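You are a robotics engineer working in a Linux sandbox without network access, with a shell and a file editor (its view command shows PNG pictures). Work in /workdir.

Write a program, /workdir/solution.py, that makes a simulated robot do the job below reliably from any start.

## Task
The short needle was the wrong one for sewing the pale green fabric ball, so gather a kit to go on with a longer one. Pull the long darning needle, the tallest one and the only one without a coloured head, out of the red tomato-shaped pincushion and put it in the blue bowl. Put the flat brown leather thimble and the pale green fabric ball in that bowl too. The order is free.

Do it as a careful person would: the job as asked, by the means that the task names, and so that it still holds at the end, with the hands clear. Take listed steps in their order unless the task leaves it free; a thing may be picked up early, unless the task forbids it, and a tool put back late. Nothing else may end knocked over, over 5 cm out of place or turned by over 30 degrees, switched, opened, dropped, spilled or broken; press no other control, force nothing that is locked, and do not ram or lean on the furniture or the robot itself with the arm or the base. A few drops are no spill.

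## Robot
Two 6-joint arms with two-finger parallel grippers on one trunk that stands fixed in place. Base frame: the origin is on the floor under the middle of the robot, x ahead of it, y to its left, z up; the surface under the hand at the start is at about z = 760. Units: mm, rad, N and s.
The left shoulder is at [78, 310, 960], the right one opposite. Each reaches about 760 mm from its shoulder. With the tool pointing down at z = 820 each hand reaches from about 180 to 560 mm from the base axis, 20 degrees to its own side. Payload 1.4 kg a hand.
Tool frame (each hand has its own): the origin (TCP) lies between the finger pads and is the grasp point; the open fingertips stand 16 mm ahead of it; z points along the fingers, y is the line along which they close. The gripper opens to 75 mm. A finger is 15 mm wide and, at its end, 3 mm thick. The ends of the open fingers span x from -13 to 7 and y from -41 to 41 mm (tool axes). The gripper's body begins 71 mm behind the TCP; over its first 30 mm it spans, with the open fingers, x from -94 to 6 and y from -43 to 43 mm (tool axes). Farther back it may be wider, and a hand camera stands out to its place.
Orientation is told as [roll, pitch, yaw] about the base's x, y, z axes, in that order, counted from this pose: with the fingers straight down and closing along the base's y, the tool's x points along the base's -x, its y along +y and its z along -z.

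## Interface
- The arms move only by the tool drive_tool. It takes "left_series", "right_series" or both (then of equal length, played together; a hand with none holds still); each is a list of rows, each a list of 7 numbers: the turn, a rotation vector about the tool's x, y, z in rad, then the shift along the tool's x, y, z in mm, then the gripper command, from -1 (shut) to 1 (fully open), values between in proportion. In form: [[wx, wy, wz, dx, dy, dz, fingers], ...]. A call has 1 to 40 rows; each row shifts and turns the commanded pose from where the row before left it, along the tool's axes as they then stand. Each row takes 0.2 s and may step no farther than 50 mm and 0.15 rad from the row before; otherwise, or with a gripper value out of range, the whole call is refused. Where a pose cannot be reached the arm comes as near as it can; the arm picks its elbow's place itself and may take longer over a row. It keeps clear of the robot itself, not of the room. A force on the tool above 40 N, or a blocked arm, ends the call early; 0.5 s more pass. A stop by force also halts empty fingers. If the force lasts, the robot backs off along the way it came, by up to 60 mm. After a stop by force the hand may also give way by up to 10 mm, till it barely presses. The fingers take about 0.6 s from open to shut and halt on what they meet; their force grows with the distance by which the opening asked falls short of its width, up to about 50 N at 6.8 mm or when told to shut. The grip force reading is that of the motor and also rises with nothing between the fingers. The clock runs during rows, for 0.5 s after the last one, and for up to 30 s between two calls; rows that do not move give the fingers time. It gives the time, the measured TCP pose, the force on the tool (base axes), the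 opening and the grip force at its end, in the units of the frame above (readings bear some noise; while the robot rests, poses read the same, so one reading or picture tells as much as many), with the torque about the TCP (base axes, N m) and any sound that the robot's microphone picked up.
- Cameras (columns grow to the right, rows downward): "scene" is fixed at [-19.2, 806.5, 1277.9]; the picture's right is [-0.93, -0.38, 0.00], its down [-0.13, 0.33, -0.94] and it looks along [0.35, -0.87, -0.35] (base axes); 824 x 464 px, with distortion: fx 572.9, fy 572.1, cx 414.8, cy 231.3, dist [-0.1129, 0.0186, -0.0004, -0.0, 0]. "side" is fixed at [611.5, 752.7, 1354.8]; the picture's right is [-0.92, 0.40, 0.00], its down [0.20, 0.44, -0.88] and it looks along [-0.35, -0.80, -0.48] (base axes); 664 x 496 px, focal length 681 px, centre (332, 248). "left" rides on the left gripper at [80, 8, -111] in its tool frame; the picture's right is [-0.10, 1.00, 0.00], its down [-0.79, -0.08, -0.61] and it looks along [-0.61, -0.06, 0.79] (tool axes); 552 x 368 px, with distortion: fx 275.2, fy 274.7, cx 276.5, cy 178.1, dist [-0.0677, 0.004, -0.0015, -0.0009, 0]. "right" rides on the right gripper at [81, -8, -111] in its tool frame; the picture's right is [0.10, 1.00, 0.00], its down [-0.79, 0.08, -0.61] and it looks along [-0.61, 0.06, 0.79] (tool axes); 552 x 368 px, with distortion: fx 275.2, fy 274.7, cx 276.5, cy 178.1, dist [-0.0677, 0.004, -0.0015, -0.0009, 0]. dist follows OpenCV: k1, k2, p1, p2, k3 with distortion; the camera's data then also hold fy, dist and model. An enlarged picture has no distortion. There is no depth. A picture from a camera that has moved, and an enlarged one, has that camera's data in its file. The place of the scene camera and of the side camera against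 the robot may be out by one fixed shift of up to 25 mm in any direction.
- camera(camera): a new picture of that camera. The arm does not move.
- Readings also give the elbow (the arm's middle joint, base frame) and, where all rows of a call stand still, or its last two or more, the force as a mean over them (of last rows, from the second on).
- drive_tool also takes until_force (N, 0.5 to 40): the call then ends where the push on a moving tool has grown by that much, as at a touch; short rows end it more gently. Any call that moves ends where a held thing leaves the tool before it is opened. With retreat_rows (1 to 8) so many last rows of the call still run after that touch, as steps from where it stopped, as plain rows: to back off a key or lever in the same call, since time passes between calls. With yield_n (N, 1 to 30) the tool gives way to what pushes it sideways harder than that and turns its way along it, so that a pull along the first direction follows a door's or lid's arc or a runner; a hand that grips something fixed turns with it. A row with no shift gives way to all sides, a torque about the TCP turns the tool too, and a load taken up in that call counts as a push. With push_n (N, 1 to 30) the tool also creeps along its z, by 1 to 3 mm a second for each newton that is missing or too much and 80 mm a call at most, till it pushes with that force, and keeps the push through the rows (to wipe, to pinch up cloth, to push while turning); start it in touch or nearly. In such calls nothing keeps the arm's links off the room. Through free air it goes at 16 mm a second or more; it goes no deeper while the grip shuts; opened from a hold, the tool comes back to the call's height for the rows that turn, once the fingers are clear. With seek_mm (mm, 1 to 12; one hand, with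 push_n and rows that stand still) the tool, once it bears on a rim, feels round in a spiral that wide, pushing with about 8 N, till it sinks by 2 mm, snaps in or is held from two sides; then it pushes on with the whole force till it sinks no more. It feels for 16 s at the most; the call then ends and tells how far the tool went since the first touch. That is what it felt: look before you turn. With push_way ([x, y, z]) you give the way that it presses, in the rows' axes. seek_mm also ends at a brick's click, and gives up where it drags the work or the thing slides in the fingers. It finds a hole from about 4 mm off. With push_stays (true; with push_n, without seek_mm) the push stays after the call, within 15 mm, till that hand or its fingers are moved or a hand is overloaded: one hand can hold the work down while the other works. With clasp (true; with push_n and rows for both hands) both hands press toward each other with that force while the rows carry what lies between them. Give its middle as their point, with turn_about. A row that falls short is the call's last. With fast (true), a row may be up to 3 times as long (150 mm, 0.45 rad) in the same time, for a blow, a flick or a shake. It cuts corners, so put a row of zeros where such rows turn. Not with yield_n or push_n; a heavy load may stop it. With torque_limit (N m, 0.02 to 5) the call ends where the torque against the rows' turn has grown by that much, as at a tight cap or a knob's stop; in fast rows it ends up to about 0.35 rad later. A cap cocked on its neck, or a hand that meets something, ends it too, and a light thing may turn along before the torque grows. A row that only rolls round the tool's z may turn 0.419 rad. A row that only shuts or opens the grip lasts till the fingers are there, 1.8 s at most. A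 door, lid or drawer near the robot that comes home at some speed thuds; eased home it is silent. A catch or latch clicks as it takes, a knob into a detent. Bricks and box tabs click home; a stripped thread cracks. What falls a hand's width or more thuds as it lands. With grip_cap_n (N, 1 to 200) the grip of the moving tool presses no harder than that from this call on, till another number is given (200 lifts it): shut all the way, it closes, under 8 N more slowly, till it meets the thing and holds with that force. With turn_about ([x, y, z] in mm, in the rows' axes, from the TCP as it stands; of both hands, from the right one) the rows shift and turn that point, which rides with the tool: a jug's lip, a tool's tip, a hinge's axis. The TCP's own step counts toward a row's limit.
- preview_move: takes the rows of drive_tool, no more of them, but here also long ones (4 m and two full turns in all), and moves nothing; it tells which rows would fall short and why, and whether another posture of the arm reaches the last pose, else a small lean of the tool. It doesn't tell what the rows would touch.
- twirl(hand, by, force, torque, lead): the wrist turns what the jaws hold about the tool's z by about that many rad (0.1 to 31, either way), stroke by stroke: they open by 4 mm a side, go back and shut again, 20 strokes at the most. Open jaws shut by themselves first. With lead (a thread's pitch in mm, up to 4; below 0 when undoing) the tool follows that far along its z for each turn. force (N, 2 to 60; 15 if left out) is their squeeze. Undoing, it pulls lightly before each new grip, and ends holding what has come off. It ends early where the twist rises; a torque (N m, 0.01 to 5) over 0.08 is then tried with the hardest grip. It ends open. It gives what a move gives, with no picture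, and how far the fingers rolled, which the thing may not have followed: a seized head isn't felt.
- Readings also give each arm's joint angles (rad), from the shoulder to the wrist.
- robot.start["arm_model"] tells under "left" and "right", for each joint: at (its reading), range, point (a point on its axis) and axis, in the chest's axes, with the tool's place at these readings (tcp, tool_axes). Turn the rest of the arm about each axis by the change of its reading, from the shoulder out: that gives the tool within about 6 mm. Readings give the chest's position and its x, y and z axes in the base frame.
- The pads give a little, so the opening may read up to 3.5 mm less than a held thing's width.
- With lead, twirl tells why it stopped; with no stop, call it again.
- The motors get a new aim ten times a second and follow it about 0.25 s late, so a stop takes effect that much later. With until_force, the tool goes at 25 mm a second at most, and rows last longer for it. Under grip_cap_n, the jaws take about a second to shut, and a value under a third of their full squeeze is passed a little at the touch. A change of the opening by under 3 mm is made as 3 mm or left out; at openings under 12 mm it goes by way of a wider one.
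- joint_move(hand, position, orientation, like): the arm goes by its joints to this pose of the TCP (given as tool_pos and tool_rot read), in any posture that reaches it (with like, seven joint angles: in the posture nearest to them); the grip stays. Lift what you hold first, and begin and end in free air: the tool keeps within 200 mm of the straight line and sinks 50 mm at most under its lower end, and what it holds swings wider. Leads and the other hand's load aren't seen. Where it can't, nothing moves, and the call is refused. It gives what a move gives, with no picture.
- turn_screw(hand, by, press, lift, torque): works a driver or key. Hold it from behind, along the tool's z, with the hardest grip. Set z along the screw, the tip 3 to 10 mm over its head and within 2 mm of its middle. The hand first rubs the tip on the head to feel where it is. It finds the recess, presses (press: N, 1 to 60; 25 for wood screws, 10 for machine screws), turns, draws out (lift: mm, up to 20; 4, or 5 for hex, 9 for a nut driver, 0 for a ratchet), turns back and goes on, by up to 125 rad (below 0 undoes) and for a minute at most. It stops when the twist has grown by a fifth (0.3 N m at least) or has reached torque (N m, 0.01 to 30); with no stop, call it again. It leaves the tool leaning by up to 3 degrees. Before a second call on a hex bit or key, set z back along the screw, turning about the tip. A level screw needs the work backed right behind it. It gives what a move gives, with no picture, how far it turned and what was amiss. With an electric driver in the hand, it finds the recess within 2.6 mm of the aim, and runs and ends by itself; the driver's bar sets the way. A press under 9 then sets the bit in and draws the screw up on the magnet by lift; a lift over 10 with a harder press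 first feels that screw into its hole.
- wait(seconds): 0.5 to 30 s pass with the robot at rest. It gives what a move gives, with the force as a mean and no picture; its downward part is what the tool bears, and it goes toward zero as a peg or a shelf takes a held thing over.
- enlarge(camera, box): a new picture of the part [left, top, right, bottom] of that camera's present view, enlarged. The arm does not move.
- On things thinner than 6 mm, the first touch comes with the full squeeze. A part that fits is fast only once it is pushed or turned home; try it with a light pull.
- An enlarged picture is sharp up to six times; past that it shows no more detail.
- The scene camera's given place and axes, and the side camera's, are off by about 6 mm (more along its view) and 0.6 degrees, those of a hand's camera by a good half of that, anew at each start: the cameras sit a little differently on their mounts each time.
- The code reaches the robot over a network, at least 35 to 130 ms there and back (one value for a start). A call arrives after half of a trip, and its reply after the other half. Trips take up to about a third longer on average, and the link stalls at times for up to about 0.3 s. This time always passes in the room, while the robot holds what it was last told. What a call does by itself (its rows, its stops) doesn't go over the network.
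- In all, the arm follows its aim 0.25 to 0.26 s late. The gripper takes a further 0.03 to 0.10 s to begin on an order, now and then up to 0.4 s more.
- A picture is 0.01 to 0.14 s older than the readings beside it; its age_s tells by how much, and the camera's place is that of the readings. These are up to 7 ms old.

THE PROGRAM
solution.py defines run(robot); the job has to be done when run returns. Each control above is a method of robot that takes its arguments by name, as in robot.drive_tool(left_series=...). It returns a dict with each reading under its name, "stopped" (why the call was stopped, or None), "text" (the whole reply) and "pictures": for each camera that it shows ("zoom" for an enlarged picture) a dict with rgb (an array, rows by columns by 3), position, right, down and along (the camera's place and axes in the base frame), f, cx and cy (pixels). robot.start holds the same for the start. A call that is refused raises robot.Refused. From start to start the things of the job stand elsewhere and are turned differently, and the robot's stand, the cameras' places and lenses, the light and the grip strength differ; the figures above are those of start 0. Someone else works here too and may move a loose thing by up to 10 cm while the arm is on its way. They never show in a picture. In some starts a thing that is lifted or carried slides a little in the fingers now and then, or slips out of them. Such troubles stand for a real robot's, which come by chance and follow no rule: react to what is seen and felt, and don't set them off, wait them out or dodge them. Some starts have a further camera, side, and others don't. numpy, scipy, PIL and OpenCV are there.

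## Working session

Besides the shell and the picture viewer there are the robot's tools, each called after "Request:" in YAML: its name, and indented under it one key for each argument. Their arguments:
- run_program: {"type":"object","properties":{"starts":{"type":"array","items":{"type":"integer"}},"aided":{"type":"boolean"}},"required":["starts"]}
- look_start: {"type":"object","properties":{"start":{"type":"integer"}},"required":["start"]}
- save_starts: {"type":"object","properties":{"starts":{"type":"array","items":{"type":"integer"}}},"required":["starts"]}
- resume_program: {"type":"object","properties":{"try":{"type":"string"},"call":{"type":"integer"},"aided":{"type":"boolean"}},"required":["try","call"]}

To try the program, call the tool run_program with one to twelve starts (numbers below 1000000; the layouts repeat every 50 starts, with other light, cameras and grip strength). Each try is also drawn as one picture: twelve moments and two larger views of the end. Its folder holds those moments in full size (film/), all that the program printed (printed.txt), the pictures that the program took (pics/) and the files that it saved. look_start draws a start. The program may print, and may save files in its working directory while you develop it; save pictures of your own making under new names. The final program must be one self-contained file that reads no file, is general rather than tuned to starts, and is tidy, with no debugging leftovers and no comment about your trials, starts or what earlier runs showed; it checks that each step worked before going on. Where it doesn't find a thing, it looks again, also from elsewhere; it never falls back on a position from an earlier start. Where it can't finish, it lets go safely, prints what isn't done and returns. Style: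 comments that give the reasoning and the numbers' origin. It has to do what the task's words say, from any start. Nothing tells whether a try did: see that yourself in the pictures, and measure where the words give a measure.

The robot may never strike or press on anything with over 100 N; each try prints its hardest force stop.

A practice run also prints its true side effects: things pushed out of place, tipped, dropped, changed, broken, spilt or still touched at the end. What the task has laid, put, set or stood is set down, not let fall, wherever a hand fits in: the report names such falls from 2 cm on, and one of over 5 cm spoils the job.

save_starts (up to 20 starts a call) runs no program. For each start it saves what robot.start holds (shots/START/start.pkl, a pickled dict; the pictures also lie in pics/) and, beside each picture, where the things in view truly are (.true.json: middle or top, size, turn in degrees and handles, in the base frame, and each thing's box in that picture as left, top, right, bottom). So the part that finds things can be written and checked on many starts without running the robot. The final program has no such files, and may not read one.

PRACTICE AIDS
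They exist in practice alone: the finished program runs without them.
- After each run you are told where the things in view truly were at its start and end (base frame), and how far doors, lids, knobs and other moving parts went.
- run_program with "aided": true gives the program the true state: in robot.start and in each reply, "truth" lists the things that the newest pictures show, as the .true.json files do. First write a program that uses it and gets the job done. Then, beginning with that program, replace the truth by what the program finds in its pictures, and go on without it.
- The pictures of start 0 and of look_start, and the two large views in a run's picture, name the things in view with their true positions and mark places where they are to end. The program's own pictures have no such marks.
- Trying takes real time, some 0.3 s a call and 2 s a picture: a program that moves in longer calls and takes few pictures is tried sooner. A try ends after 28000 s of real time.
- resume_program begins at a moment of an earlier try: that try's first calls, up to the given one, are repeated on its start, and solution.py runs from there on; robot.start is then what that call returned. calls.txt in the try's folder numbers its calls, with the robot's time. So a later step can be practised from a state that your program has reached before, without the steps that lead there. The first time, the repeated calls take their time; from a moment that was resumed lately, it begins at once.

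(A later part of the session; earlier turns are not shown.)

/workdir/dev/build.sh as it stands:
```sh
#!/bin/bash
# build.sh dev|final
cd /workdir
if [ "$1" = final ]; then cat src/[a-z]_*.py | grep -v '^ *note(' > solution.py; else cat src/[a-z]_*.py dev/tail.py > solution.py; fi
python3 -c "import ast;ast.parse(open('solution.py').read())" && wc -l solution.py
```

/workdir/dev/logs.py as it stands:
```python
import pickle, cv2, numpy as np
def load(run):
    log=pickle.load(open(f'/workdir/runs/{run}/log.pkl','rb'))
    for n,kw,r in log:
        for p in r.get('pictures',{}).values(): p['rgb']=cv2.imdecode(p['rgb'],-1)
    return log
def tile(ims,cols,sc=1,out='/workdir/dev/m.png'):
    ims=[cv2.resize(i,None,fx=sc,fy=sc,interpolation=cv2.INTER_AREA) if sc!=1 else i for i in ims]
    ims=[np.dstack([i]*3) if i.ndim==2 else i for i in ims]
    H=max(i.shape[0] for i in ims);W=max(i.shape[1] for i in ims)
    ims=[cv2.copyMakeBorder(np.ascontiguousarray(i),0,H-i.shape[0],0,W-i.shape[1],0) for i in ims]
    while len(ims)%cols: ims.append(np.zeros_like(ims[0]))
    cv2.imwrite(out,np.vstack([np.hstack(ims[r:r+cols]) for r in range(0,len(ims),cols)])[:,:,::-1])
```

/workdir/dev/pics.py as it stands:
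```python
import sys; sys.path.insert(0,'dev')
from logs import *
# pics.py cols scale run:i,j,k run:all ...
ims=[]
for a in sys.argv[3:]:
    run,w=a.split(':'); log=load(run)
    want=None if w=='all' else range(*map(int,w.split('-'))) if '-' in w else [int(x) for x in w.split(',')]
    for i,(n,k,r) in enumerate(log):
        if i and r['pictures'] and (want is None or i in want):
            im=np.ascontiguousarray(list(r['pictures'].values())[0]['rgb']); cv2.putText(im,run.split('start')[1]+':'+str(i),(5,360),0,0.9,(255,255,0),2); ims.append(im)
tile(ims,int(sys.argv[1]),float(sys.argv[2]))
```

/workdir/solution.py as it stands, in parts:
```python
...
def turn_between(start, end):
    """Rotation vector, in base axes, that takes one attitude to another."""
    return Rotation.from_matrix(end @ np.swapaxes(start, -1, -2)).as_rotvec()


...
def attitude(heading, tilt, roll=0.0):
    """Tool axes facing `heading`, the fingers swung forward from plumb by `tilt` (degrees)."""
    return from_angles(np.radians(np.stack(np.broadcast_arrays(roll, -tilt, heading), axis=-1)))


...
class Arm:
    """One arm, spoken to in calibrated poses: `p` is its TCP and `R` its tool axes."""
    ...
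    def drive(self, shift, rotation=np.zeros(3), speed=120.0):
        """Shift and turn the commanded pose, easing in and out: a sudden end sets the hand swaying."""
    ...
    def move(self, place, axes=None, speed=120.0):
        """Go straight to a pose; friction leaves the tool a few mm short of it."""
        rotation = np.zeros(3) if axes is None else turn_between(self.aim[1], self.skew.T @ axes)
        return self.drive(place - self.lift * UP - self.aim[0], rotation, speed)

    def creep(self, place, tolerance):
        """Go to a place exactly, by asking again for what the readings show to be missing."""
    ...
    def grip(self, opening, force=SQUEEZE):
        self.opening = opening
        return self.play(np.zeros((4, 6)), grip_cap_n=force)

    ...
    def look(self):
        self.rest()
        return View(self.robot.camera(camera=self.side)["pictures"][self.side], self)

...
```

View /workdir/dev/m.png

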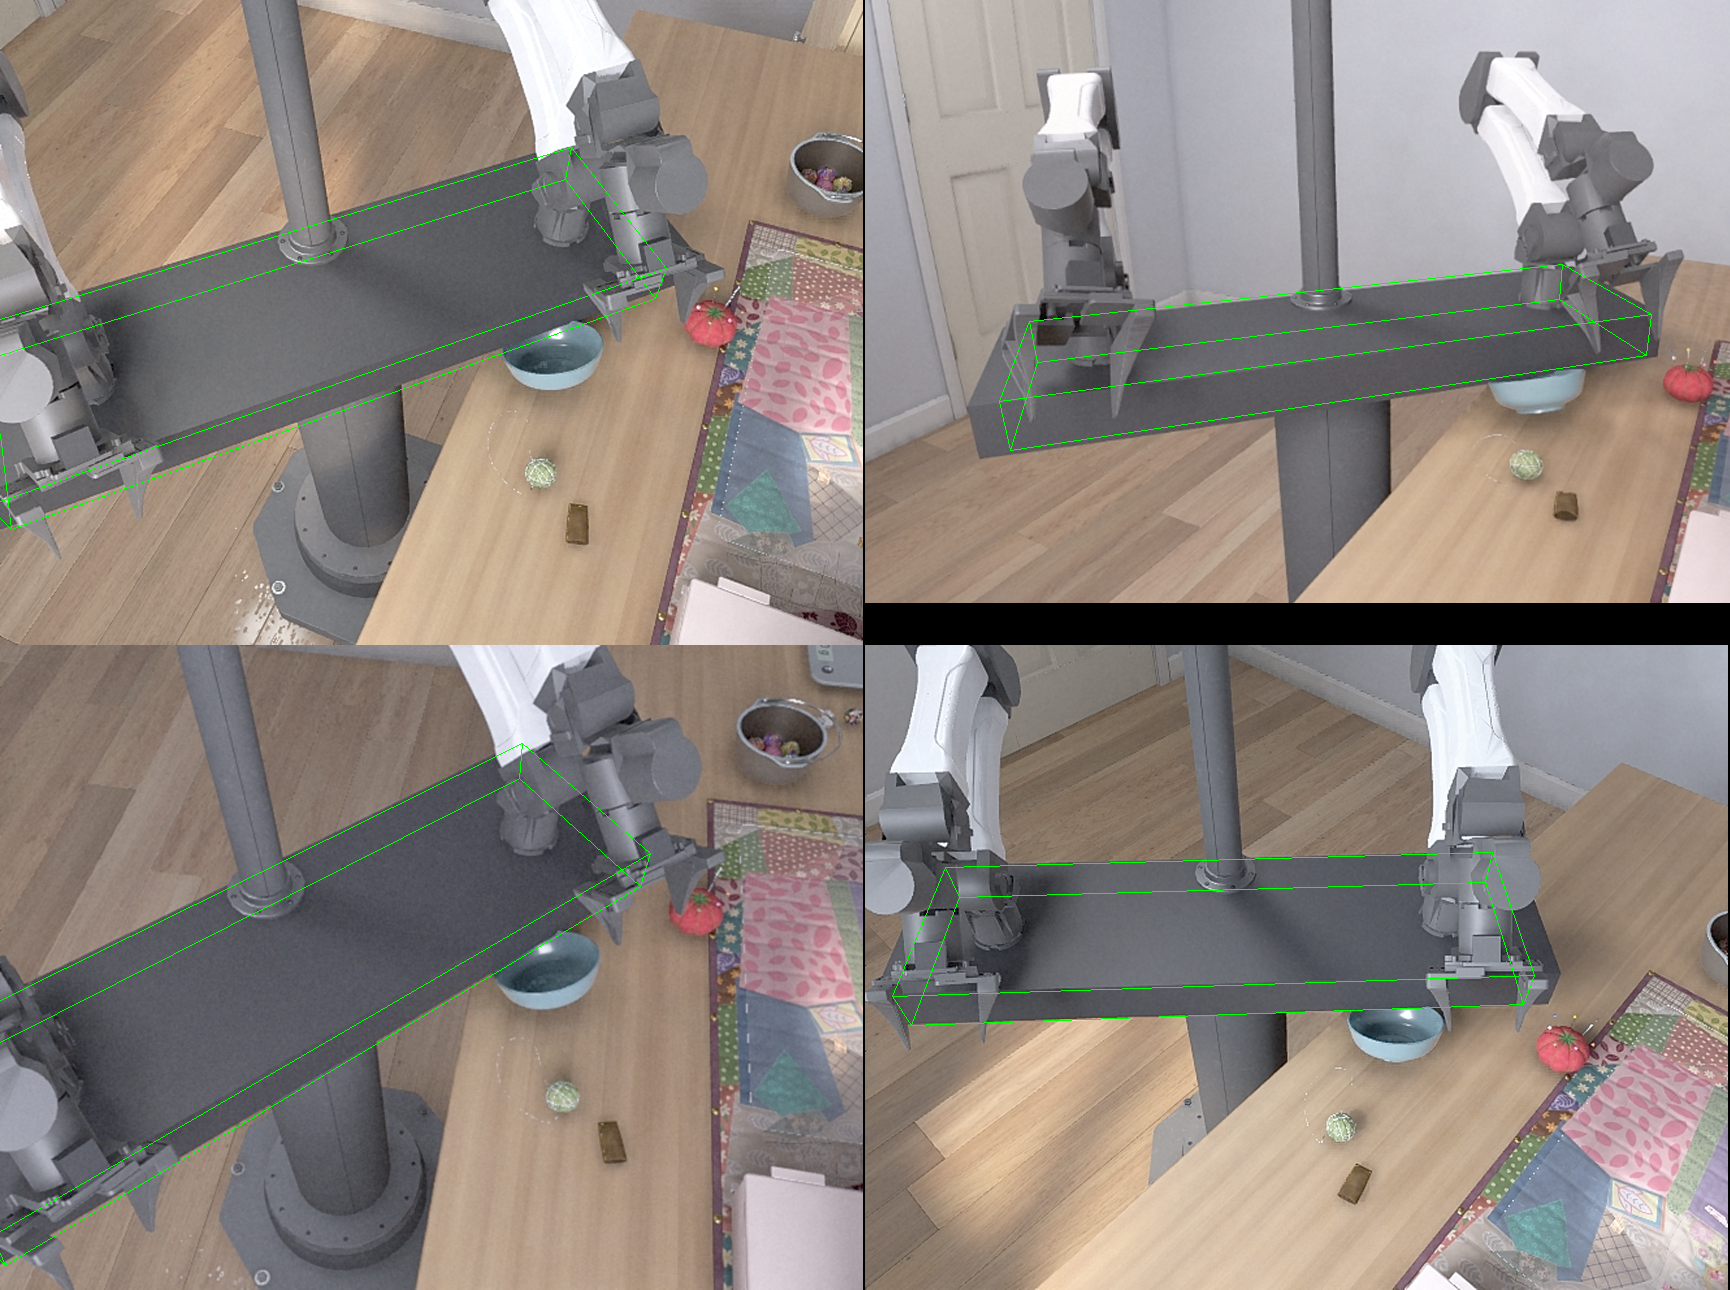

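```bash
cd /workdir && dev/build.sh dev && cat >> solution.py <<'E'

def _run(robot):
    out=open('probe.txt','w')
    arm = Arm(robot, "left")
    arm.move(arm.p+[60,0,0]); arm.move(np.array([330,300,960.]),attitude(0,0))
    def rows(poses):
        p,R=arm.aim; rr=[]
        for q,S in poses:
            rr.append([*map(float,np.r_[R.T@turn_between(R,S),R.T@(np.array(q,float)-p)]),2*arm.opening/75-1]); p,R=np.array(q,float),S
        return rr
    def probe(tag,a,b,S,via=None):
        poses=([(via,S)] if via else [])+[(a,S)]+[(np.array(a)+(np.array(b)-np.array(a))*t,S) for t in np.linspace(0,1,37)[1:]]
        t=robot.preview_move(left_series=rows(poses))['text']
        import re
        m=re.search(r'rows? (\d+)',t)
        print(tag, poses[int(m.group(1))-1][0] if m else 'ok', t[:260].replace('\n',' | '),file=out)
    for op in (75,0):
        arm.grip(op)
        print('opening',op,file=out)
        probe('x at z800 head0',[290,150,800],[110,150,800],attitude(0,0),[290,150,960])
        probe('x at z830 head0',[290,150,830],[110,150,830],attitude(0,0),[290,150,960])
        probe('x at z800 head0 tilt-20',[290,150,800],[110,150,800],attitude(0,-20),[290,150,960])
        probe('x at z800 head0 tilt20',[290,150,800],[110,150,800],attitude(0,20),[290,150,960])
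        probe('x at z800 head-90',[290,150,800],[110,150,800],attitude(-90,0),[290,150,960])
        probe('x at z800 head-140',[290,150,800],[110,150,800],attitude(-140,0),[290,150,960])
        probe('z at x150',[150,100,960],[150,100,780],attitude(-60,0),[290,150,960])
        probe('y at x120',[120,580,800],[120,400,800],attitude(160,0),[200,560,960])
        probe('y at x120 h90',[120,580,800],[120,400,800],attitude(90,0),[200,560,960])
        for h in (-140,-110,-90,-60,-30,0,30,60):
            probe(f'down bowl h{h}',[222,221,950],[222,221,770],attitude(h,0),[290,221,960])
E
```

```text
1525 solution.py
```

Request:
run_program:
  starts: [45]
  aided: true

```text
start 45: the program ran to its end; ended at 14 s after 38 calls; force stops 0; side effects: none; picture: runs/046_start45/film.png
truly, at the start (base frame, mm): scrap bowl middle [204.0, 221.0, 793.0], turned 68.0 degrees; leather thimble middle [392.0, 153.0, 766.0], turned 149.0 degrees; fabric ball middle [325.0, 141.0, 775.0], turned -45.0 degrees; glass-headed pin middle [240.0, 420.0, 802.0], turned 126.0 degrees; glass-headed pin middle [221.0, 419.0, 804.0], turned 75.0 degrees; glass-headed pin middle [247.0, 438.0, 804.0], turned 178.0 degrees; pincushion middle [227.0, 439.0, 782.0], turned 135.0 degrees; glass-headed pin middle [242.0, 456.0, 802.0], turned -131.0 degrees; stray fabric scrap middle [455.0, 441.0, 766.0], its own corners [[440.0, 448.0, 766.0], [456.0, 431.0, 766.0], [465.0, 439.0, 766.0], [458.0, 448.0, 766.0]], 100% lying open; frosted craft mat middle [413.0, 555.0, 765.0], turned -45.0 degrees; fabric scrap middle [535.0, 427.0, 766.0], its own corners [[529.0, 429.0, 766.0], [534.0, 420.0, 766.0], [541.0, 423.0, 766.0], [534.0, 435.0, 767.0]], 100% lying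 open; stray fabric scrap middle [448.0, 556.0, 766.0], its own corners [[437.0, 552.0, 766.0], [439.0, 545.0, 766.0], [465.0, 564.0, 766.0], [451.0, 563.0, 766.0]], 100% lying open; fabric scrap middle [544.0, 440.0, 766.0], its own corners [[534.0, 437.0, 767.0], [538.0, 429.0, 766.0], [553.0, 442.0, 766.0], [551.0, 452.0, 766.0]], 100% lying open; fabric scrap middle [540.0, 467.0, 766.0], its own corners [[529.0, 474.0, 766.0], [544.0, 457.0, 766.0], [547.0, 460.0, 766.0], [540.0, 479.0, 767.0]], 100% lying open; thread spool middle [451.0, 619.0, 791.0], turned 179.0 degrees; small aluminium pot middle [620.0, 471.0, 796.0], turned -40.0 degrees
truly, at the end (base frame, mm): scrap bowl middle [204.0, 221.0, 793.0], turned 68.0 degrees; leather thimble middle [392.0, 153.0, 766.0], turned 149.0 degrees; fabric ball middle [325.0, 141.0, 775.0], turned -45.0 degrees; glass-headed pin middle [240.0, 420.0, 802.0], turned 126.0 degrees; glass-headed pin middle [221.0, 419.0, 804.0], turned 75.0 degrees; glass-headed pin middle [247.0, 438.0, 804.0], turned 178.0 degrees; glass-headed pin middle [242.0, 456.0, 802.0], turned -131.0 degrees; pincushion middle [227.0, 439.0, 782.0], turned 135.0 degrees; stray fabric scrap middle [455.0, 441.0, 766.0], its own corners [[440.0, 448.0, 766.0], [456.0, 431.0, 766.0], [465.0, 439.0, 766.0], [458.0, 448.0, 766.0]], 100% lying open; fabric scrap middle [535.0, 427.0, 766.0], its own corners [[529.0, 429.0, 766.0], [534.0, 420.0, 766.0], [541.0, 423.0, 766.0], [534.0, 435.0, 767.0]], 100% lying open; fabric scrap middle [544.0, 440.0, 766.0], its own corners [[534.0, 437.0, 767.0], [538.0, 429.0, 766.0], [553.0, 442.0, 766.0], [551.0, 452.0, 766.0]], 100% lying open; fabric scrap middle [540.0, 467.0, 766.0], its own corners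 [[529.0, 474.0, 766.0], [544.0, 457.0, 766.0], [547.0, 460.0, 766.0], [540.0, 479.0, 767.0]], 100% lying open; frosted craft mat middle [413.0, 555.0, 765.0], turned -45.0 degrees; stray fabric scrap middle [448.0, 556.0, 766.0], its own corners [[437.0, 552.0, 766.0], [439.0, 545.0, 766.0], [465.0, 564.0, 766.0], [451.0, 563.0, 766.0]], 100% lying open; sewing box lid middle [652.0, 255.0, 813.0], turned to -0.0 degrees (shut 0.0, open 93.0); small aluminium pot middle [620.0, 471.0, 796.0], turned -40.0 degrees
truly, parts that move: sewing box lid turns from 0 (shut) to 93 (open) degrees: -0 at the start, -0 to -0 on the way, -0 at the end
```

```bash
cd /workdir && cat runs/046_start45/probe.txt | cut -c1-250
```

```text
opening 75
x at z800 head0 [165. 150. 800.] left hand would fall short: row 27, 28, 29, 30, 31, 32, 33, 34, 35, 36, 37, 38 (row 27: the arm would meet the robot's body; short by 6.0 mm and 0.0 rad; no clear posture reaches the last pose from here)
x at z830 head0 [165. 150. 830.] left hand would fall short: row 27, 28, 29, 30, 31, 32, 33, 34, 35, 36, 37, 38 (row 27: the arm would meet the robot's body; short by 6.0 mm and 0.0 rad; no clear posture reaches the last pose from here)
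x at z800 head0 tilt-20 [170. 150. 800.] left hand would fall short: row 26, 27, 28, 29, 30, 31, 32, 33, 34, 35, 36, 37, 38 (row 26: the arm would meet the robot's body; short by 3.0 mm and 0.0 rad; no clear posture reaches the last pose from here)
x at z800 head0 tilt20 [185. 150. 800.] left hand would fall short: row 23, 24, 25, 26, 27, 28, 29, 30, 31, 32, 33, 34, 35, 36, 37, 38 (row 23: the arm would meet the robot's body; short by 7.0 mm and 0.0 rad; no clear posture reaches the last pose f
x at z800 head-90 [220. 150. 800.] left hand would fall short: row 16, 17, 18, 19, 20, 21, 22, 23, 24, 25, 26, 27, 28, 29, 30, 31, 32, 33, 34, 35, 36, 37, 38 (row 16: the arm would meet the robot's body; short by 8.0 mm and 0.0 rad; no clear posture 
x at z800 head-140 [270. 150. 800.] left hand would fall short: row 6, 7, 8, 9, 10, 11, 12, 13, 14, 15, 16, 17, 18, 19, 20, 21, 22, 23, 24, 25, 26, 27, 28, 29, 30, 31, 32, 33, 34, 35, 36, 37, 38 (row 6: the arm would meet the robot's body; short by 5
z at x150 [150. 100. 870.] left hand would fall short: row 20, 21, 22, 23, 24, 25, 26, 27, 28, 29, 30, 31, 32, 33, 34, 35, 36, 37, 38 (row 20: the arm would meet the robot's body; short by 6.0 mm and 0.0 rad; no clear posture reaches the last pose fr
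y at x120 [120. 490. 800.] left hand would fall short: row 20, 21, 22, 23, 24, 25, 26, 27, 28, 29, 30, 31, 32, 33, 34, 35, 36, 37, 38 (row 20: the arm would meet the robot's body; short by 4.0 mm and 0.0 rad; no clear posture reaches the last pose fr
y at x120 h90 [120. 435. 800.] left hand would fall short: row 31, 32, 33, 34, 35, 36, 37, 38 (row 31: the arm would meet the robot's body; short by 5.0 mm and 0.0 rad; no clear posture reaches the last pose from here)
down bowl h-140 [222. 221. 835.] left hand would fall short: row 25, 26, 27, 28, 29, 30, 31, 32, 33, 34, 35, 36, 37, 38 (row 25: the arm would meet the robot's body; short by 4.0 mm and 0.0 rad; no clear posture reaches the last pose from here)
down bowl h-110 [222. 221. 835.] left hand would fall short: row 25, 26, 27, 28, 29, 30, 31, 32, 33, 34, 35, 36, 37, 38 (row 25: the arm would meet the robot's body; short by 5.0 mm and 0.0 rad; no clear posture reaches the last pose from here; it do
down bowl h-90 [222. 221. 810.] left hand would fall short: row 30, 31, 32, 33, 34, 35, 36, 37, 38 (row 30: the arm would meet the robot's body; short by 4.0 mm and 0.0 rad; no clear posture reaches the last pose from here; it does with the tool turn
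down bowl h-60 ok every row is in reach
down bowl h-30 ok every row is in reach
down bowl h0 ok every row is in reach
down bowl h30 ok every row is in reach
down bowl h60 ok every row is in reach
opening 0
x at z800 head0 [165. 150. 800.] left hand would fall short: row 27, 28, 29, 30, 31, 32, 33, 34, 35, 36, 37, 38 (row 27: the arm would meet the robot's body; short by 6.0 mm and 0.0 rad; no clear posture reaches the last pose from here)
x at z830 head0 [165. 150. 830.] left hand would fall short: row 27, 28, 29, 30, 31, 32, 33, 34, 35, 36, 37, 38 (row 27: the arm would meet the robot's body; short by 6.0 mm and 0.0 rad; no clear posture reaches the last pose from here)
x at z800 head0 tilt-20 [170. 150. 800.] left hand would fall short: row 26, 27, 28, 29, 30, 31, 32, 33, 34, 35, 36, 37, 38 (row 26: the arm would meet the robot's body; short by 3.0 mm and 0.0 rad; no clear posture reaches the last pose from here)
x at z800 head0 tilt20 [185. 150. 800.] left hand would fall short: row 23, 24, 25, 26, 27, 28, 29, 30, 31, 32, 33, 34, 35, 36, 37, 38 (row 23: the arm would meet the robot's body; short by 7.0 mm and 0.0 rad; no clear posture reaches the last pose f
x at z800 head-90 [185. 150. 800.] left hand would fall short: row 23, 24, 25, 26, 27, 28, 29, 30, 31, 32, 33, 34, 35, 36, 37, 38 (row 23: the arm would meet the robot's body; short by 5.0 mm and 0.0 rad; no clear posture reaches the last pose from h
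x at z800 head-140 [245. 150. 800.] left hand would fall short: row 11, 12, 13, 14, 15, 16, 17, 18, 19, 20, 21, 22, 23, 24, 25, 26, 27, 28, 29, 30, 31, 32, 33, 34, 35, 36, 37, 38 (row 11: the arm would meet the robot's body; short by 5.0 mm and 0.0 r
z at x150 [150. 100. 870.] left hand would fall short: row 20, 21, 22, 23, 24, 25, 26, 27, 28, 29, 30, 31, 32, 33, 34, 35, 36, 37, 38 (row 20: the arm would meet the robot's body; short by 6.0 mm and 0.0 rad; no clear posture reaches the last pose fr
y at x120 [120. 450. 800.] left hand would fall short: row 28, 29, 30, 31, 32, 33, 34, 35, 36, 37, 38 (row 28: the arm would meet the robot's body; short by 8.0 mm and 0.0 rad; no clear posture reaches the last pose from here)
y at x120 h90 [120. 435. 800.] left hand would fall short: row 31, 32, 33, 34, 35, 36, 37, 38 (row 31: the arm would meet the robot's body; short by 5.0 mm and 0.0 rad; no clear posture reaches the last pose from here)
down bowl h-140 [222. 221. 810.] left hand would fall short: row 30, 31, 32, 33, 34, 35, 36, 37, 38 (row 30: the arm would meet the robot's body; short by 7.0 mm and 0.0 rad; no clear posture reaches the last pose from here; it does with the tool tur
down bowl h-110 [222. 221. 785.] left hand would fall short: row 35, 36, 37, 38 (row 35: the arm would meet the robot's body; short by 4.0 mm and 0.0 rad; no clear posture reaches the last pose from here; it does with the tool turned by [0.087, 0.244
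down bowl h-90 ok every row is in reach
down bowl h-60 ok every row is in reach
down bowl h-30 ok every row is in reach
down bowl h0 ok every row is in reach
down bowl h30 ok every row is in reach
down bowl h60 ok every row is in reach
```

```bash
cd /workdir && dev/build.sh dev && cat >> solution.py <<'E'

def _run(robot):
    out=open('probe.txt','w')
    arm = Arm(robot, "left")
    def bowl(tag):
        v=robot.camera(camera='scene')
        for t in v['truth'] if isinstance(v['truth'],list) else v['truth']['things']:
            if t['name']=='scrap bowl': print(tag,arm.p,robot.log[-2][2].get('left_force'),t['centre'],t['yaw'],t['tilt'],file=out)
    arm.move(arm.p+[60,0,0]); arm.move(np.array([300,221,940.]),attitude(0,0)); arm.look()
    arm.move(np.array([260,221,940.]),attitude(0,0)); arm.look()
    arm.grip(0)
    arm.move(np.array([190,221,900.]),attitude(0,5)); arm.look()
    arm.move(np.array([190,221,830.]),speed=40); arm.creep(np.array([190,221,820.]),2); bowl('in')
    for i in range(10):
        arm.drive(np.array([6.,0,0]),speed=20); bowl(i)
    arm.move(arm.p+[-10,0,80],speed=40); bowl('up')
    arm.look()
E
```

```text
1525 solution.py
```

Request:
run_program:
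  starts: [45]
  aided: true

```text
start 45: the program ran to its end; ended at 38 s after 38 calls; force stops 0; side effects: none; picture: runs/047_start45/film.png
truly, at the start (base frame, mm): scrap bowl middle [204.0, 221.0, 793.0], turned 68.0 degrees; leather thimble middle [392.0, 153.0, 766.0], turned 149.0 degrees; fabric ball middle [325.0, 141.0, 775.0], turned -45.0 degrees; glass-headed pin middle [240.0, 420.0, 802.0], turned 126.0 degrees; glass-headed pin middle [221.0, 419.0, 804.0], turned 75.0 degrees; glass-headed pin middle [247.0, 438.0, 804.0], turned 178.0 degrees; pincushion middle [227.0, 439.0, 782.0], turned 135.0 degrees; glass-headed pin middle [242.0, 456.0, 802.0], turned -131.0 degrees; stray fabric scrap middle [455.0, 441.0, 766.0], its own corners [[440.0, 448.0, 766.0], [456.0, 431.0, 766.0], [465.0, 439.0, 766.0], [458.0, 448.0, 766.0]], 100% lying open; frosted craft mat middle [413.0, 555.0, 765.0], turned -45.0 degrees; fabric scrap middle [535.0, 427.0, 766.0], its own corners [[529.0, 429.0, 766.0], [534.0, 420.0, 766.0], [541.0, 423.0, 766.0], [534.0, 435.0, 767.0]], 100% lying open; stray fabric scrap middle [448.0, 556.0, 766.0], its own corners [[437.0, 552.0, 766.0], [439.0, 545.0, 766.0], [465.0, 564.0, 766.0], [451.0, 563.0, 766.0]], 100% lying open; fabric scrap middle [544.0, 440.0, 766.0], its own corners [[534.0, 437.0, 767.0], [538.0, 429.0, 766.0], [553.0, 442.0, 766.0], [551.0, 452.0, 766.0]], 100% lying open; fabric scrap middle [540.0, 467.0, 766.0], its own corners [[529.0, 474.0, 766.0], [544.0, 457.0, 766.0], [547.0, 460.0, 766.0], [540.0, 479.0, 767.0]], 100% lying open; thread spool middle [451.0, 619.0, 791.0], turned 179.0 degrees; small aluminium pot middle [620.0, 471.0, 796.0], turned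 -40.0 degrees
truly, at the end (base frame, mm): long darning needle middle [222.0, 461.0, 811.0], turned -79.0 degrees; scrap bowl middle [208.0, 221.0, 791.0], turned 67.0 degrees; leather thimble middle [392.0, 153.0, 766.0], turned 149.0 degrees; fabric ball middle [325.0, 141.0, 775.0], turned -45.0 degrees; glass-headed pin middle [221.0, 419.0, 804.0], turned 75.0 degrees; glass-headed pin middle [240.0, 420.0, 802.0], turned 126.0 degrees; glass-headed pin middle [205.0, 429.0, 802.0], turned 24.0 degrees; glass-headed pin middle [247.0, 438.0, 804.0], turned 178.0 degrees; glass-headed pin middle [208.0, 448.0, 804.0], turned -28.0 degrees; pincushion middle [227.0, 439.0, 782.0], turned 135.0 degrees; glass-headed pin middle [242.0, 456.0, 802.0], turned -131.0 degrees; stray fabric scrap middle [455.0, 441.0, 766.0], its own corners [[440.0, 448.0, 766.0], [456.0, 431.0, 766.0], [465.0, 439.0, 766.0], [458.0, 448.0, 766.0]], 100% lying open; fabric scrap middle [535.0, 427.0, 766.0], its own corners [[529.0, 429.0, 766.0], [534.0, 420.0, 766.0], [541.0, 423.0, 766.0], [534.0, 435.0, 767.0]], 100% lying open; frosted craft mat middle [413.0, 555.0, 765.0], turned -45.0 degrees; fabric scrap middle [544.0, 440.0, 766.0], its own corners [[534.0, 437.0, 767.0], [538.0, 429.0, 766.0], [553.0, 442.0, 766.0], [551.0, 452.0, 766.0]], 100% lying open; fabric scrap middle [541.0, 448.0, 766.0], its own corners [[531.0, 445.0, 766.0], [536.0, 435.0, 766.0], [552.0, 451.0, 766.0], [545.0, 460.0, 766.0]], 100% lying open
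truly, parts that move: sewing box lid turns from 0 (shut) to 93 (open) degrees: -0 at the start, -0 to -0 on the way, -0 at the end
```

```bash
cd /workdir && cat runs/047_start45/probe.txt | cut -c1-250; python3 dev/pics.py 4 0.55 047_start45:all
```

```text
in [189.8 221.2 819.2] [-0.5, -1.5, 1.7] [204.0, 221.0, 793.0] 68.0 25
0 [189.5 223.5 817.2] [-2.8, 0.5, -0.6] [204.0, 221.0, 793.0] 68.0 25
1 [195.5 223.9 816.8] [-2.9, -0.1, -0.7] [204.0, 221.0, 793.0] 68.0 25
2 [202.4 224.4 817. ] [-3.4, 0.3, 0.4] [204.0, 221.0, 793.0] 68.0 25
3 [208.4 223.5 817.8] [-3.1, -0.3, 1.6] [204.0, 221.0, 793.0] 68.0 25
4 [214.3 224.3 817.8] [-3.7, -0.1, -1.2] [204.0, 221.0, 793.0] 68.0 25
5 [216.2 224.4 817.2] [-4.0, 0.5, 0.0] [205.0, 221.0, 792.0] 68.0 23
6 [219.4 225.1 818. ] [-5.7, -0.2, 0.2] [206.0, 221.0, 792.0] 68.0 22
7 [220.9 225.4 817.5] [-5.4, -0.1, 0.1] [206.0, 221.0, 791.0] 67.0 21
8 [222.1 226.1 817.4] [-6.3, -0.6, 0.3] [207.0, 221.0, 791.0] 67.0 20
9 [224.  226.2 817.6] [-7.6, -1.1, 2.1] [207.0, 221.0, 791.0] 67.0 19
up [211.7 224.6 894.5] [0.0, 0.2, -2.3] [208.0, 221.0, 791.0] 67.0 20
```

View /workdir/dev/m.png

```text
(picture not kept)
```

```bash
cd /workdir && ls runs | tail -3 && dev/build.sh dev && cat >> solution.py <<'E'

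def _run(robot):
    out=open('probe.txt','w')
    arm = Arm(robot, "left")
    def bowl(tag):
        v=robot.camera(camera='scene')
        for t in v['truth'] if isinstance(v['truth'],list) else v['truth']['things']:
            if t['name']=='scrap bowl': print(tag,arm.p,robot.log[-2][2].get('left_force'),t['centre'],t['yaw'],t['tilt'],file=out)
    arm.move(arm.p+[60,0,0]); arm.move(np.array([300,221,940.]),attitude(0,0))
    arm.grip(0)
    arm.move(np.array([195,221,900.]),attitude(0,0))
    arm.move(np.array([195,221,835.]),speed=40); arm.creep(np.array([195,221,822.]),2); bowl('in')
    arm.drive(np.array([24.,0,0]),speed=20)
    for i in range(14):
        arm.drive(np.array([6.,0,-1.5]),speed=20); bowl(i)
        if arm.p[0]>258: break
    arm.move(arm.p+[-10,0,80],speed=40); bowl('up')
    arm.look()
E
```

```text
045_start45
046_start45
047_start45
1525 solution.py
```

Request:
run_program:
  starts: [45]
  aided: true

```text
start 45: the program ran to its end; ended at 42 s after 40 calls; force stops 0; side effects: none; picture: runs/048_start45/film.png
truly, at the start (base frame, mm): scrap bowl middle [204.0, 221.0, 793.0], turned 68.0 degrees; leather thimble middle [392.0, 153.0, 766.0], turned 149.0 degrees; fabric ball middle [325.0, 141.0, 775.0], turned -45.0 degrees; glass-headed pin middle [240.0, 420.0, 802.0], turned 126.0 degrees; glass-headed pin middle [221.0, 419.0, 804.0], turned 75.0 degrees; glass-headed pin middle [247.0, 438.0, 804.0], turned 178.0 degrees; pincushion middle [227.0, 439.0, 782.0], turned 135.0 degrees; glass-headed pin middle [242.0, 456.0, 802.0], turned -131.0 degrees; stray fabric scrap middle [455.0, 441.0, 766.0], its own corners [[440.0, 448.0, 766.0], [456.0, 431.0, 766.0], [465.0, 439.0, 766.0],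 [458.0, 448.0, 766.0]], 100% lying open; frosted craft mat middle [413.0, 555.0, 765.0], turned -45.0 degrees; fabric scrap middle [535.0, 427.0, 766.0], its own corners [[529.0, 429.0, 766.0], [534.0, 420.0, 766.0], [541.0, 423.0, 766.0], [534.0, 435.0, 767.0]], 100% lying open; stray fabric scrap middle [448.0, 556.0, 766.0], its own corners [[437.0, 552.0, 766.0], [439.0, 545.0, 766.0], [465.0, 564.0, 766.0], [451.0, 563.0, 766.0]], 100% lying open; fabric scrap middle [544.0, 440.0, 766.0], its own corners [[534.0, 437.0, 767.0], [538.0, 429.0, 766.0], [553.0, 442.0, 766.0], [551.0, 452.0, 766.0]], 100% lying open; fabric scrap middle [540.0, 467.0, 766.0], its own corners [[529.0, 474.0, 766.0], [544.0, 457.0, 766.0], [547.0, 460.0, 766.0], [540.0, 479.0, 767.0]], 100% lying open; thread spool middle [451.0, 619.0, 791.0], turned 179.0 degrees; small aluminium pot middle [620.0, 471.0, 796.0], turned -40.0 degrees
truly, at the end (base frame, mm): long darning needle middle [222.0, 461.0, 811.0], turned -79.0 degrees; scrap bowl middle [213.0, 223.0, 790.0], turned 70.0 degrees; leather thimble middle [392.0, 153.0, 766.0], turned 149.0 degrees; fabric ball middle [325.0, 141.0, 775.0], turned -45.0 degrees; glass-headed pin middle [221.0, 419.0, 804.0], turned 75.0 degrees; glass-headed pin middle [240.0, 420.0, 802.0], turned 126.0 degrees; glass-headed pin middle [205.0, 429.0, 802.0], turned 24.0 degrees; glass-headed pin middle [247.0, 438.0, 804.0], turned 178.0 degrees; glass-headed pin middle [208.0, 448.0, 804.0], turned -28.0 degrees; pincushion middle [227.0, 439.0, 782.0], turned 135.0 degrees; glass-headed pin middle [242.0, 456.0, 802.0], turned -131.0 degrees; stray fabric scrap middle [455.0, 441.0, 766.0], its own corners [[440.0, 448.0, 766.0],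 [456.0, 431.0, 766.0], [465.0, 439.0, 766.0], [458.0, 448.0, 766.0]], 100% lying open; fabric scrap middle [535.0, 427.0, 766.0], its own corners [[529.0, 429.0, 766.0], [534.0, 420.0, 766.0], [541.0, 423.0, 766.0], [534.0, 435.0, 767.0]], 100% lying open; frosted craft mat middle [413.0, 555.0, 765.0], turned -45.0 degrees; fabric scrap middle [544.0, 440.0, 766.0], its own corners [[534.0, 437.0, 767.0], [538.0, 429.0, 766.0], [553.0, 442.0, 766.0], [551.0, 452.0, 766.0]], 100% lying open; fabric scrap middle [541.0, 448.0, 766.0], its own corners [[531.0, 445.0, 766.0], [536.0, 435.0, 766.0], [552.0, 451.0, 766.0], [545.0, 460.0, 766.0]], 100% lying open
truly, parts that move: sewing box lid turns from 0 (shut) to 93 (open) degrees: -0 at the start, -0 to -0 on the way, -0 at the end
```

```bash
cd /workdir && cat runs/$(ls runs | tail -1)/probe.txt | cut -c1-250
```

```text
in [195.5 221.2 821.4] [-0.5, 1.7, 1.9] [204.0, 221.0, 793.0] 68.0 25
0 [213.2 223.6 817.2] [-5.0, 1.3, 0.7] [205.0, 221.0, 792.0] 68.0 23
1 [215.1 224.  816.1] [-5.4, -0.4, 0.8] [206.0, 221.0, 791.0] 68.0 21
2 [216.8 224.5 815.2] [-6.5, -0.4, 1.3] [207.0, 221.0, 791.0] 68.0 20
3 [217.5 224.5 815. ] [-7.8, -0.1, 2.3] [207.0, 221.0, 791.0] 67.0 19
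4 [218.2 224.9 815.1] [-8.3, -0.6, 3.4] [208.0, 221.0, 790.0] 67.0 18
5 [218.7 225.  815.3] [-8.6, -0.4, 4.7] [208.0, 221.0, 790.0] 67.0 18
6 [219.7 225.6 814.9] [-8.5, 0.6, 3.3] [208.0, 221.0, 790.0] 68.0 17
7 [220.7 226.7 814.4] [-9.0, 0.0, 5.9] [209.0, 222.0, 789.0] 68.0 16
8 [221.8 228.1 814.3] [-11.4, -0.1, 5.6] [209.0, 222.0, 789.0] 69.0 15
9 [222.7 229.1 813.9] [-10.9, -0.1, 6.6] [210.0, 222.0, 789.0] 69.0 14
10 [223.2 229.9 814.1] [-10.7, 0.7, 7.1] [210.0, 223.0, 789.0] 69.0 14
11 [223.7 230.5 814.5] [-13.8, 0.2, 8.3] [210.0, 223.0, 788.0] 70.0 14
12 [223.7 230.8 815. ] [-12.0, -1.3, 7.9] [210.0, 223.0, 788.0] 70.0 13
13 [224.  231.  815.8] [-14.6, 0.0, 8.4] [210.0, 223.0, 788.0] 70.0 13
up [216.6 229.3 896.4] [3.4, -0.2, 0.8] [213.0, 223.0, 790.0] 70.0 17
```

```bash
cd /workdir && grep -l 'out of reach' runs/03[0-9]_*/notes.txt | wc -l; ls -d runs/03[0-9]_* | wc -l; python3 - <<'E'
import pickle,glob
for f in sorted(glob.glob('runs/03[0-9]_*/log.pkl')):
    log=pickle.load(open(f,'rb'))
    for i,(n,k,r) in enumerate(log):
        for key in r:
            if 'out of reach' in key:
                s=key.split()[0]
                print(f[5:17],i,len(k.get(s+'_series',[])),r[s+'_tool_pos'],r[key][:130])
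E
grep -n 'note(' src/*.py | cut -c1-170
```

```text
3
59
035_start76/ 65 7 [519.5, -23.9, 876.7] row 6 (row 6: the arm can't take that pose from this posture; short by 6.0 mm and 0.052 rad)
035_start76/ 66 8 [514.0, -9.9, 828.0] row 6 (row 6: the arm can't take that pose from this posture; short by 10.0 mm and 0.0 rad)
035_start76/ 69 4 [503.7, -9.8, 855.7] row 3 (row 3: the arm can't take that pose from this posture; short by 18.0 mm and 0.0 rad)
035_start76/ 70 3 [507.9, -7.3, 871.8] row 2 (row 2: the arm can't take that pose from this posture; short by 13.0 mm and 0.0 rad)
035_start76/ 98 9 [540.2, -9.1, 882.5] row 6 (row 6: the arm can't take that pose from this posture; short by 9.0 mm and 0.07 rad)
035_start76/ 99 9 [538.9, -10.5, 863.3] row 3 (row 3: the arm can't take that pose from this posture; short by 9.0 mm and 0.0 rad)
035_start76/ 100 7 [540.2, -10.6, 861.3] row 3 (row 3: the arm can't take that pose from this posture; short by 10.0 mm and 0.0 rad)
035_start76/ 102 2 [539.5, -11.0, 856.9] row 1 (row 1: the arm can't take that pose from this posture; short by 7.0 mm and 0.0 rad)
035_start76/ 103 3 [543.2, -9.2, 880.1] row 2 (row 2: the arm can't take that pose from this posture; short by 7.0 mm and 0.0 rad)
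036_start76/ 52 8 [484.1, 5.8, 876.8] row 1 (row 1: the arm can't take that pose from this posture; short by 4.0 mm and 0.0 rad)
036_start76/ 89 18 [543.7, 14.6, 884.4] row 10 (row 10: the arm can't take that pose from this posture; short by 10.0 mm and 0.105 rad)
036_start76/ 90 14 [544.6, 20.0, 875.7] row 3 (row 3: the arm can't take that pose from this posture; short by 6.0 mm and 0.0 rad)
036_start76/ 91 12 [540.2, 26.1, 850.9] row 3 (row 3: the arm can't take that pose from this posture; short by 7.0 mm and 0.0 rad)
036_start76/ 93 3 [545.1, 24.2, 869.7] row 2 (row 2: the arm can't take that pose from this posture; short by 16.0 mm and 0.0 rad)
036_start76/ 117 20 [490.7, -9.7, 883.3] row 14 (row 14: the arm can't take that pose from this posture; short by 5.0 mm and 0.052 rad)
036_start76/ 121 3 [503.4, 3.7, 867.7] row 3 (row 3: the arm can't take that pose from this posture; short by 11.0 mm and 0.0 rad)
037_start69/ 160 8 [439.9, -72.5, 866.8] row 5 (row 5: the arm can't take that pose from this posture; short by 9.0 mm and 0.035 rad)
037_start69/ 164 4 [481.1, -43.7, 822.6] row 2 (row 2: the arm can't take that pose from this posture; short by 22.0 mm and 0.0 rad)
037_start69/ 165 4 [485.3, -47.4, 857.0] row 2 (row 2: the arm can't take that pose from this posture; short by 10.0 mm and 0.0 rad)
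src/c_find.py:251:    note("in bowl", name, area)
src/c_find.py:263:    note("bowl shows", shown.sum(), np.mean(sample(blue - red, wall[shown]) > 0))
src/d_needle.py:112:    note("lying needle", scores.max(), lines[line, point], bearing(ways[line]), len(pieces))
src/e_arm.py:32:        note("~", setattr(self, "squeeze", reply[f"{self.side}_grasp_force"]))
src/e_arm.py:117:            note("step", before - self.p[2], self.reading[0][2] - self.aim[0][2])
src/e_arm.py:151:        note("skew", self.side, correction is not None, np.degrees(turn_between(np.eye(3), self.skew)), self.lift)
src/f_plan.py:83:            note("plan pick", name, margin, opening, "heading", bearing(-pose[1][:, 0]), "tilt", np.degrees(np.arccos(min(1, -pose[1][2, 2]))))
src/g_job.py:37:    note("in hand", clearness)
src/g_job.py:110:        note("offset", offset)
src/g_job.py:114:            note("survey", name, [(s.place, s.score) for s in found[:3]])
src/g_job.py:129:        note("sight", name, [(s.place, s.score, s.heading, s.whole) for s in found[:3]])
src/g_job.py:212:        note("nudged", place, shift, arm.p)
src/g_job.py:254:        note("centre", name, "wander", wander, "roll", np.degrees(roll), "aside", aside @ across, "along", (near.place - far.place) @ axes[:, 0], high - 
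src/g_job.py:264:        note("tilt", name, tilt)
src/g_job.py:271:            note("touch", name, arm.p - place)
src/g_job.py:279:        note("grip", name, arm.width, arm.squeeze, arm.p - place)
src/g_job.py:319:        note("needle", top, up)
src/g_job.py:327:        note("scaled", top, arm.lift)
src/g_job.py:343:        note("shaft", clearness, (end - top) @ axes, "tilt", np.degrees(np.arccos(-axes[2, 2])), bearing(axes[:, 2]))
src/g_job.py:349:        note("at needle", (arm.p - place) @ axes)
src/g_job.py:351:        note("squeeze", arm.squeeze)
src/g_job.py:358:        note("pulled", (arm.p - place - PULL * up) @ axes, arm.squeeze)
src/g_job.py:396:        note("down", name, arm.p - place, "middle z", (arm.p + arm.R @ outline.mean(axis=0))[2], arm.width, arm.squeeze)
src/g_job.py:434:                note("rim", seen.place - rim)
src/g_job.py:438:                note("set down", self.load.name, place - seen.place, "axes z", arm.R[:, 2], "x", arm.R[:, 0])
src/g_job.py:471:                note("TROUBLE", name, trouble)
```

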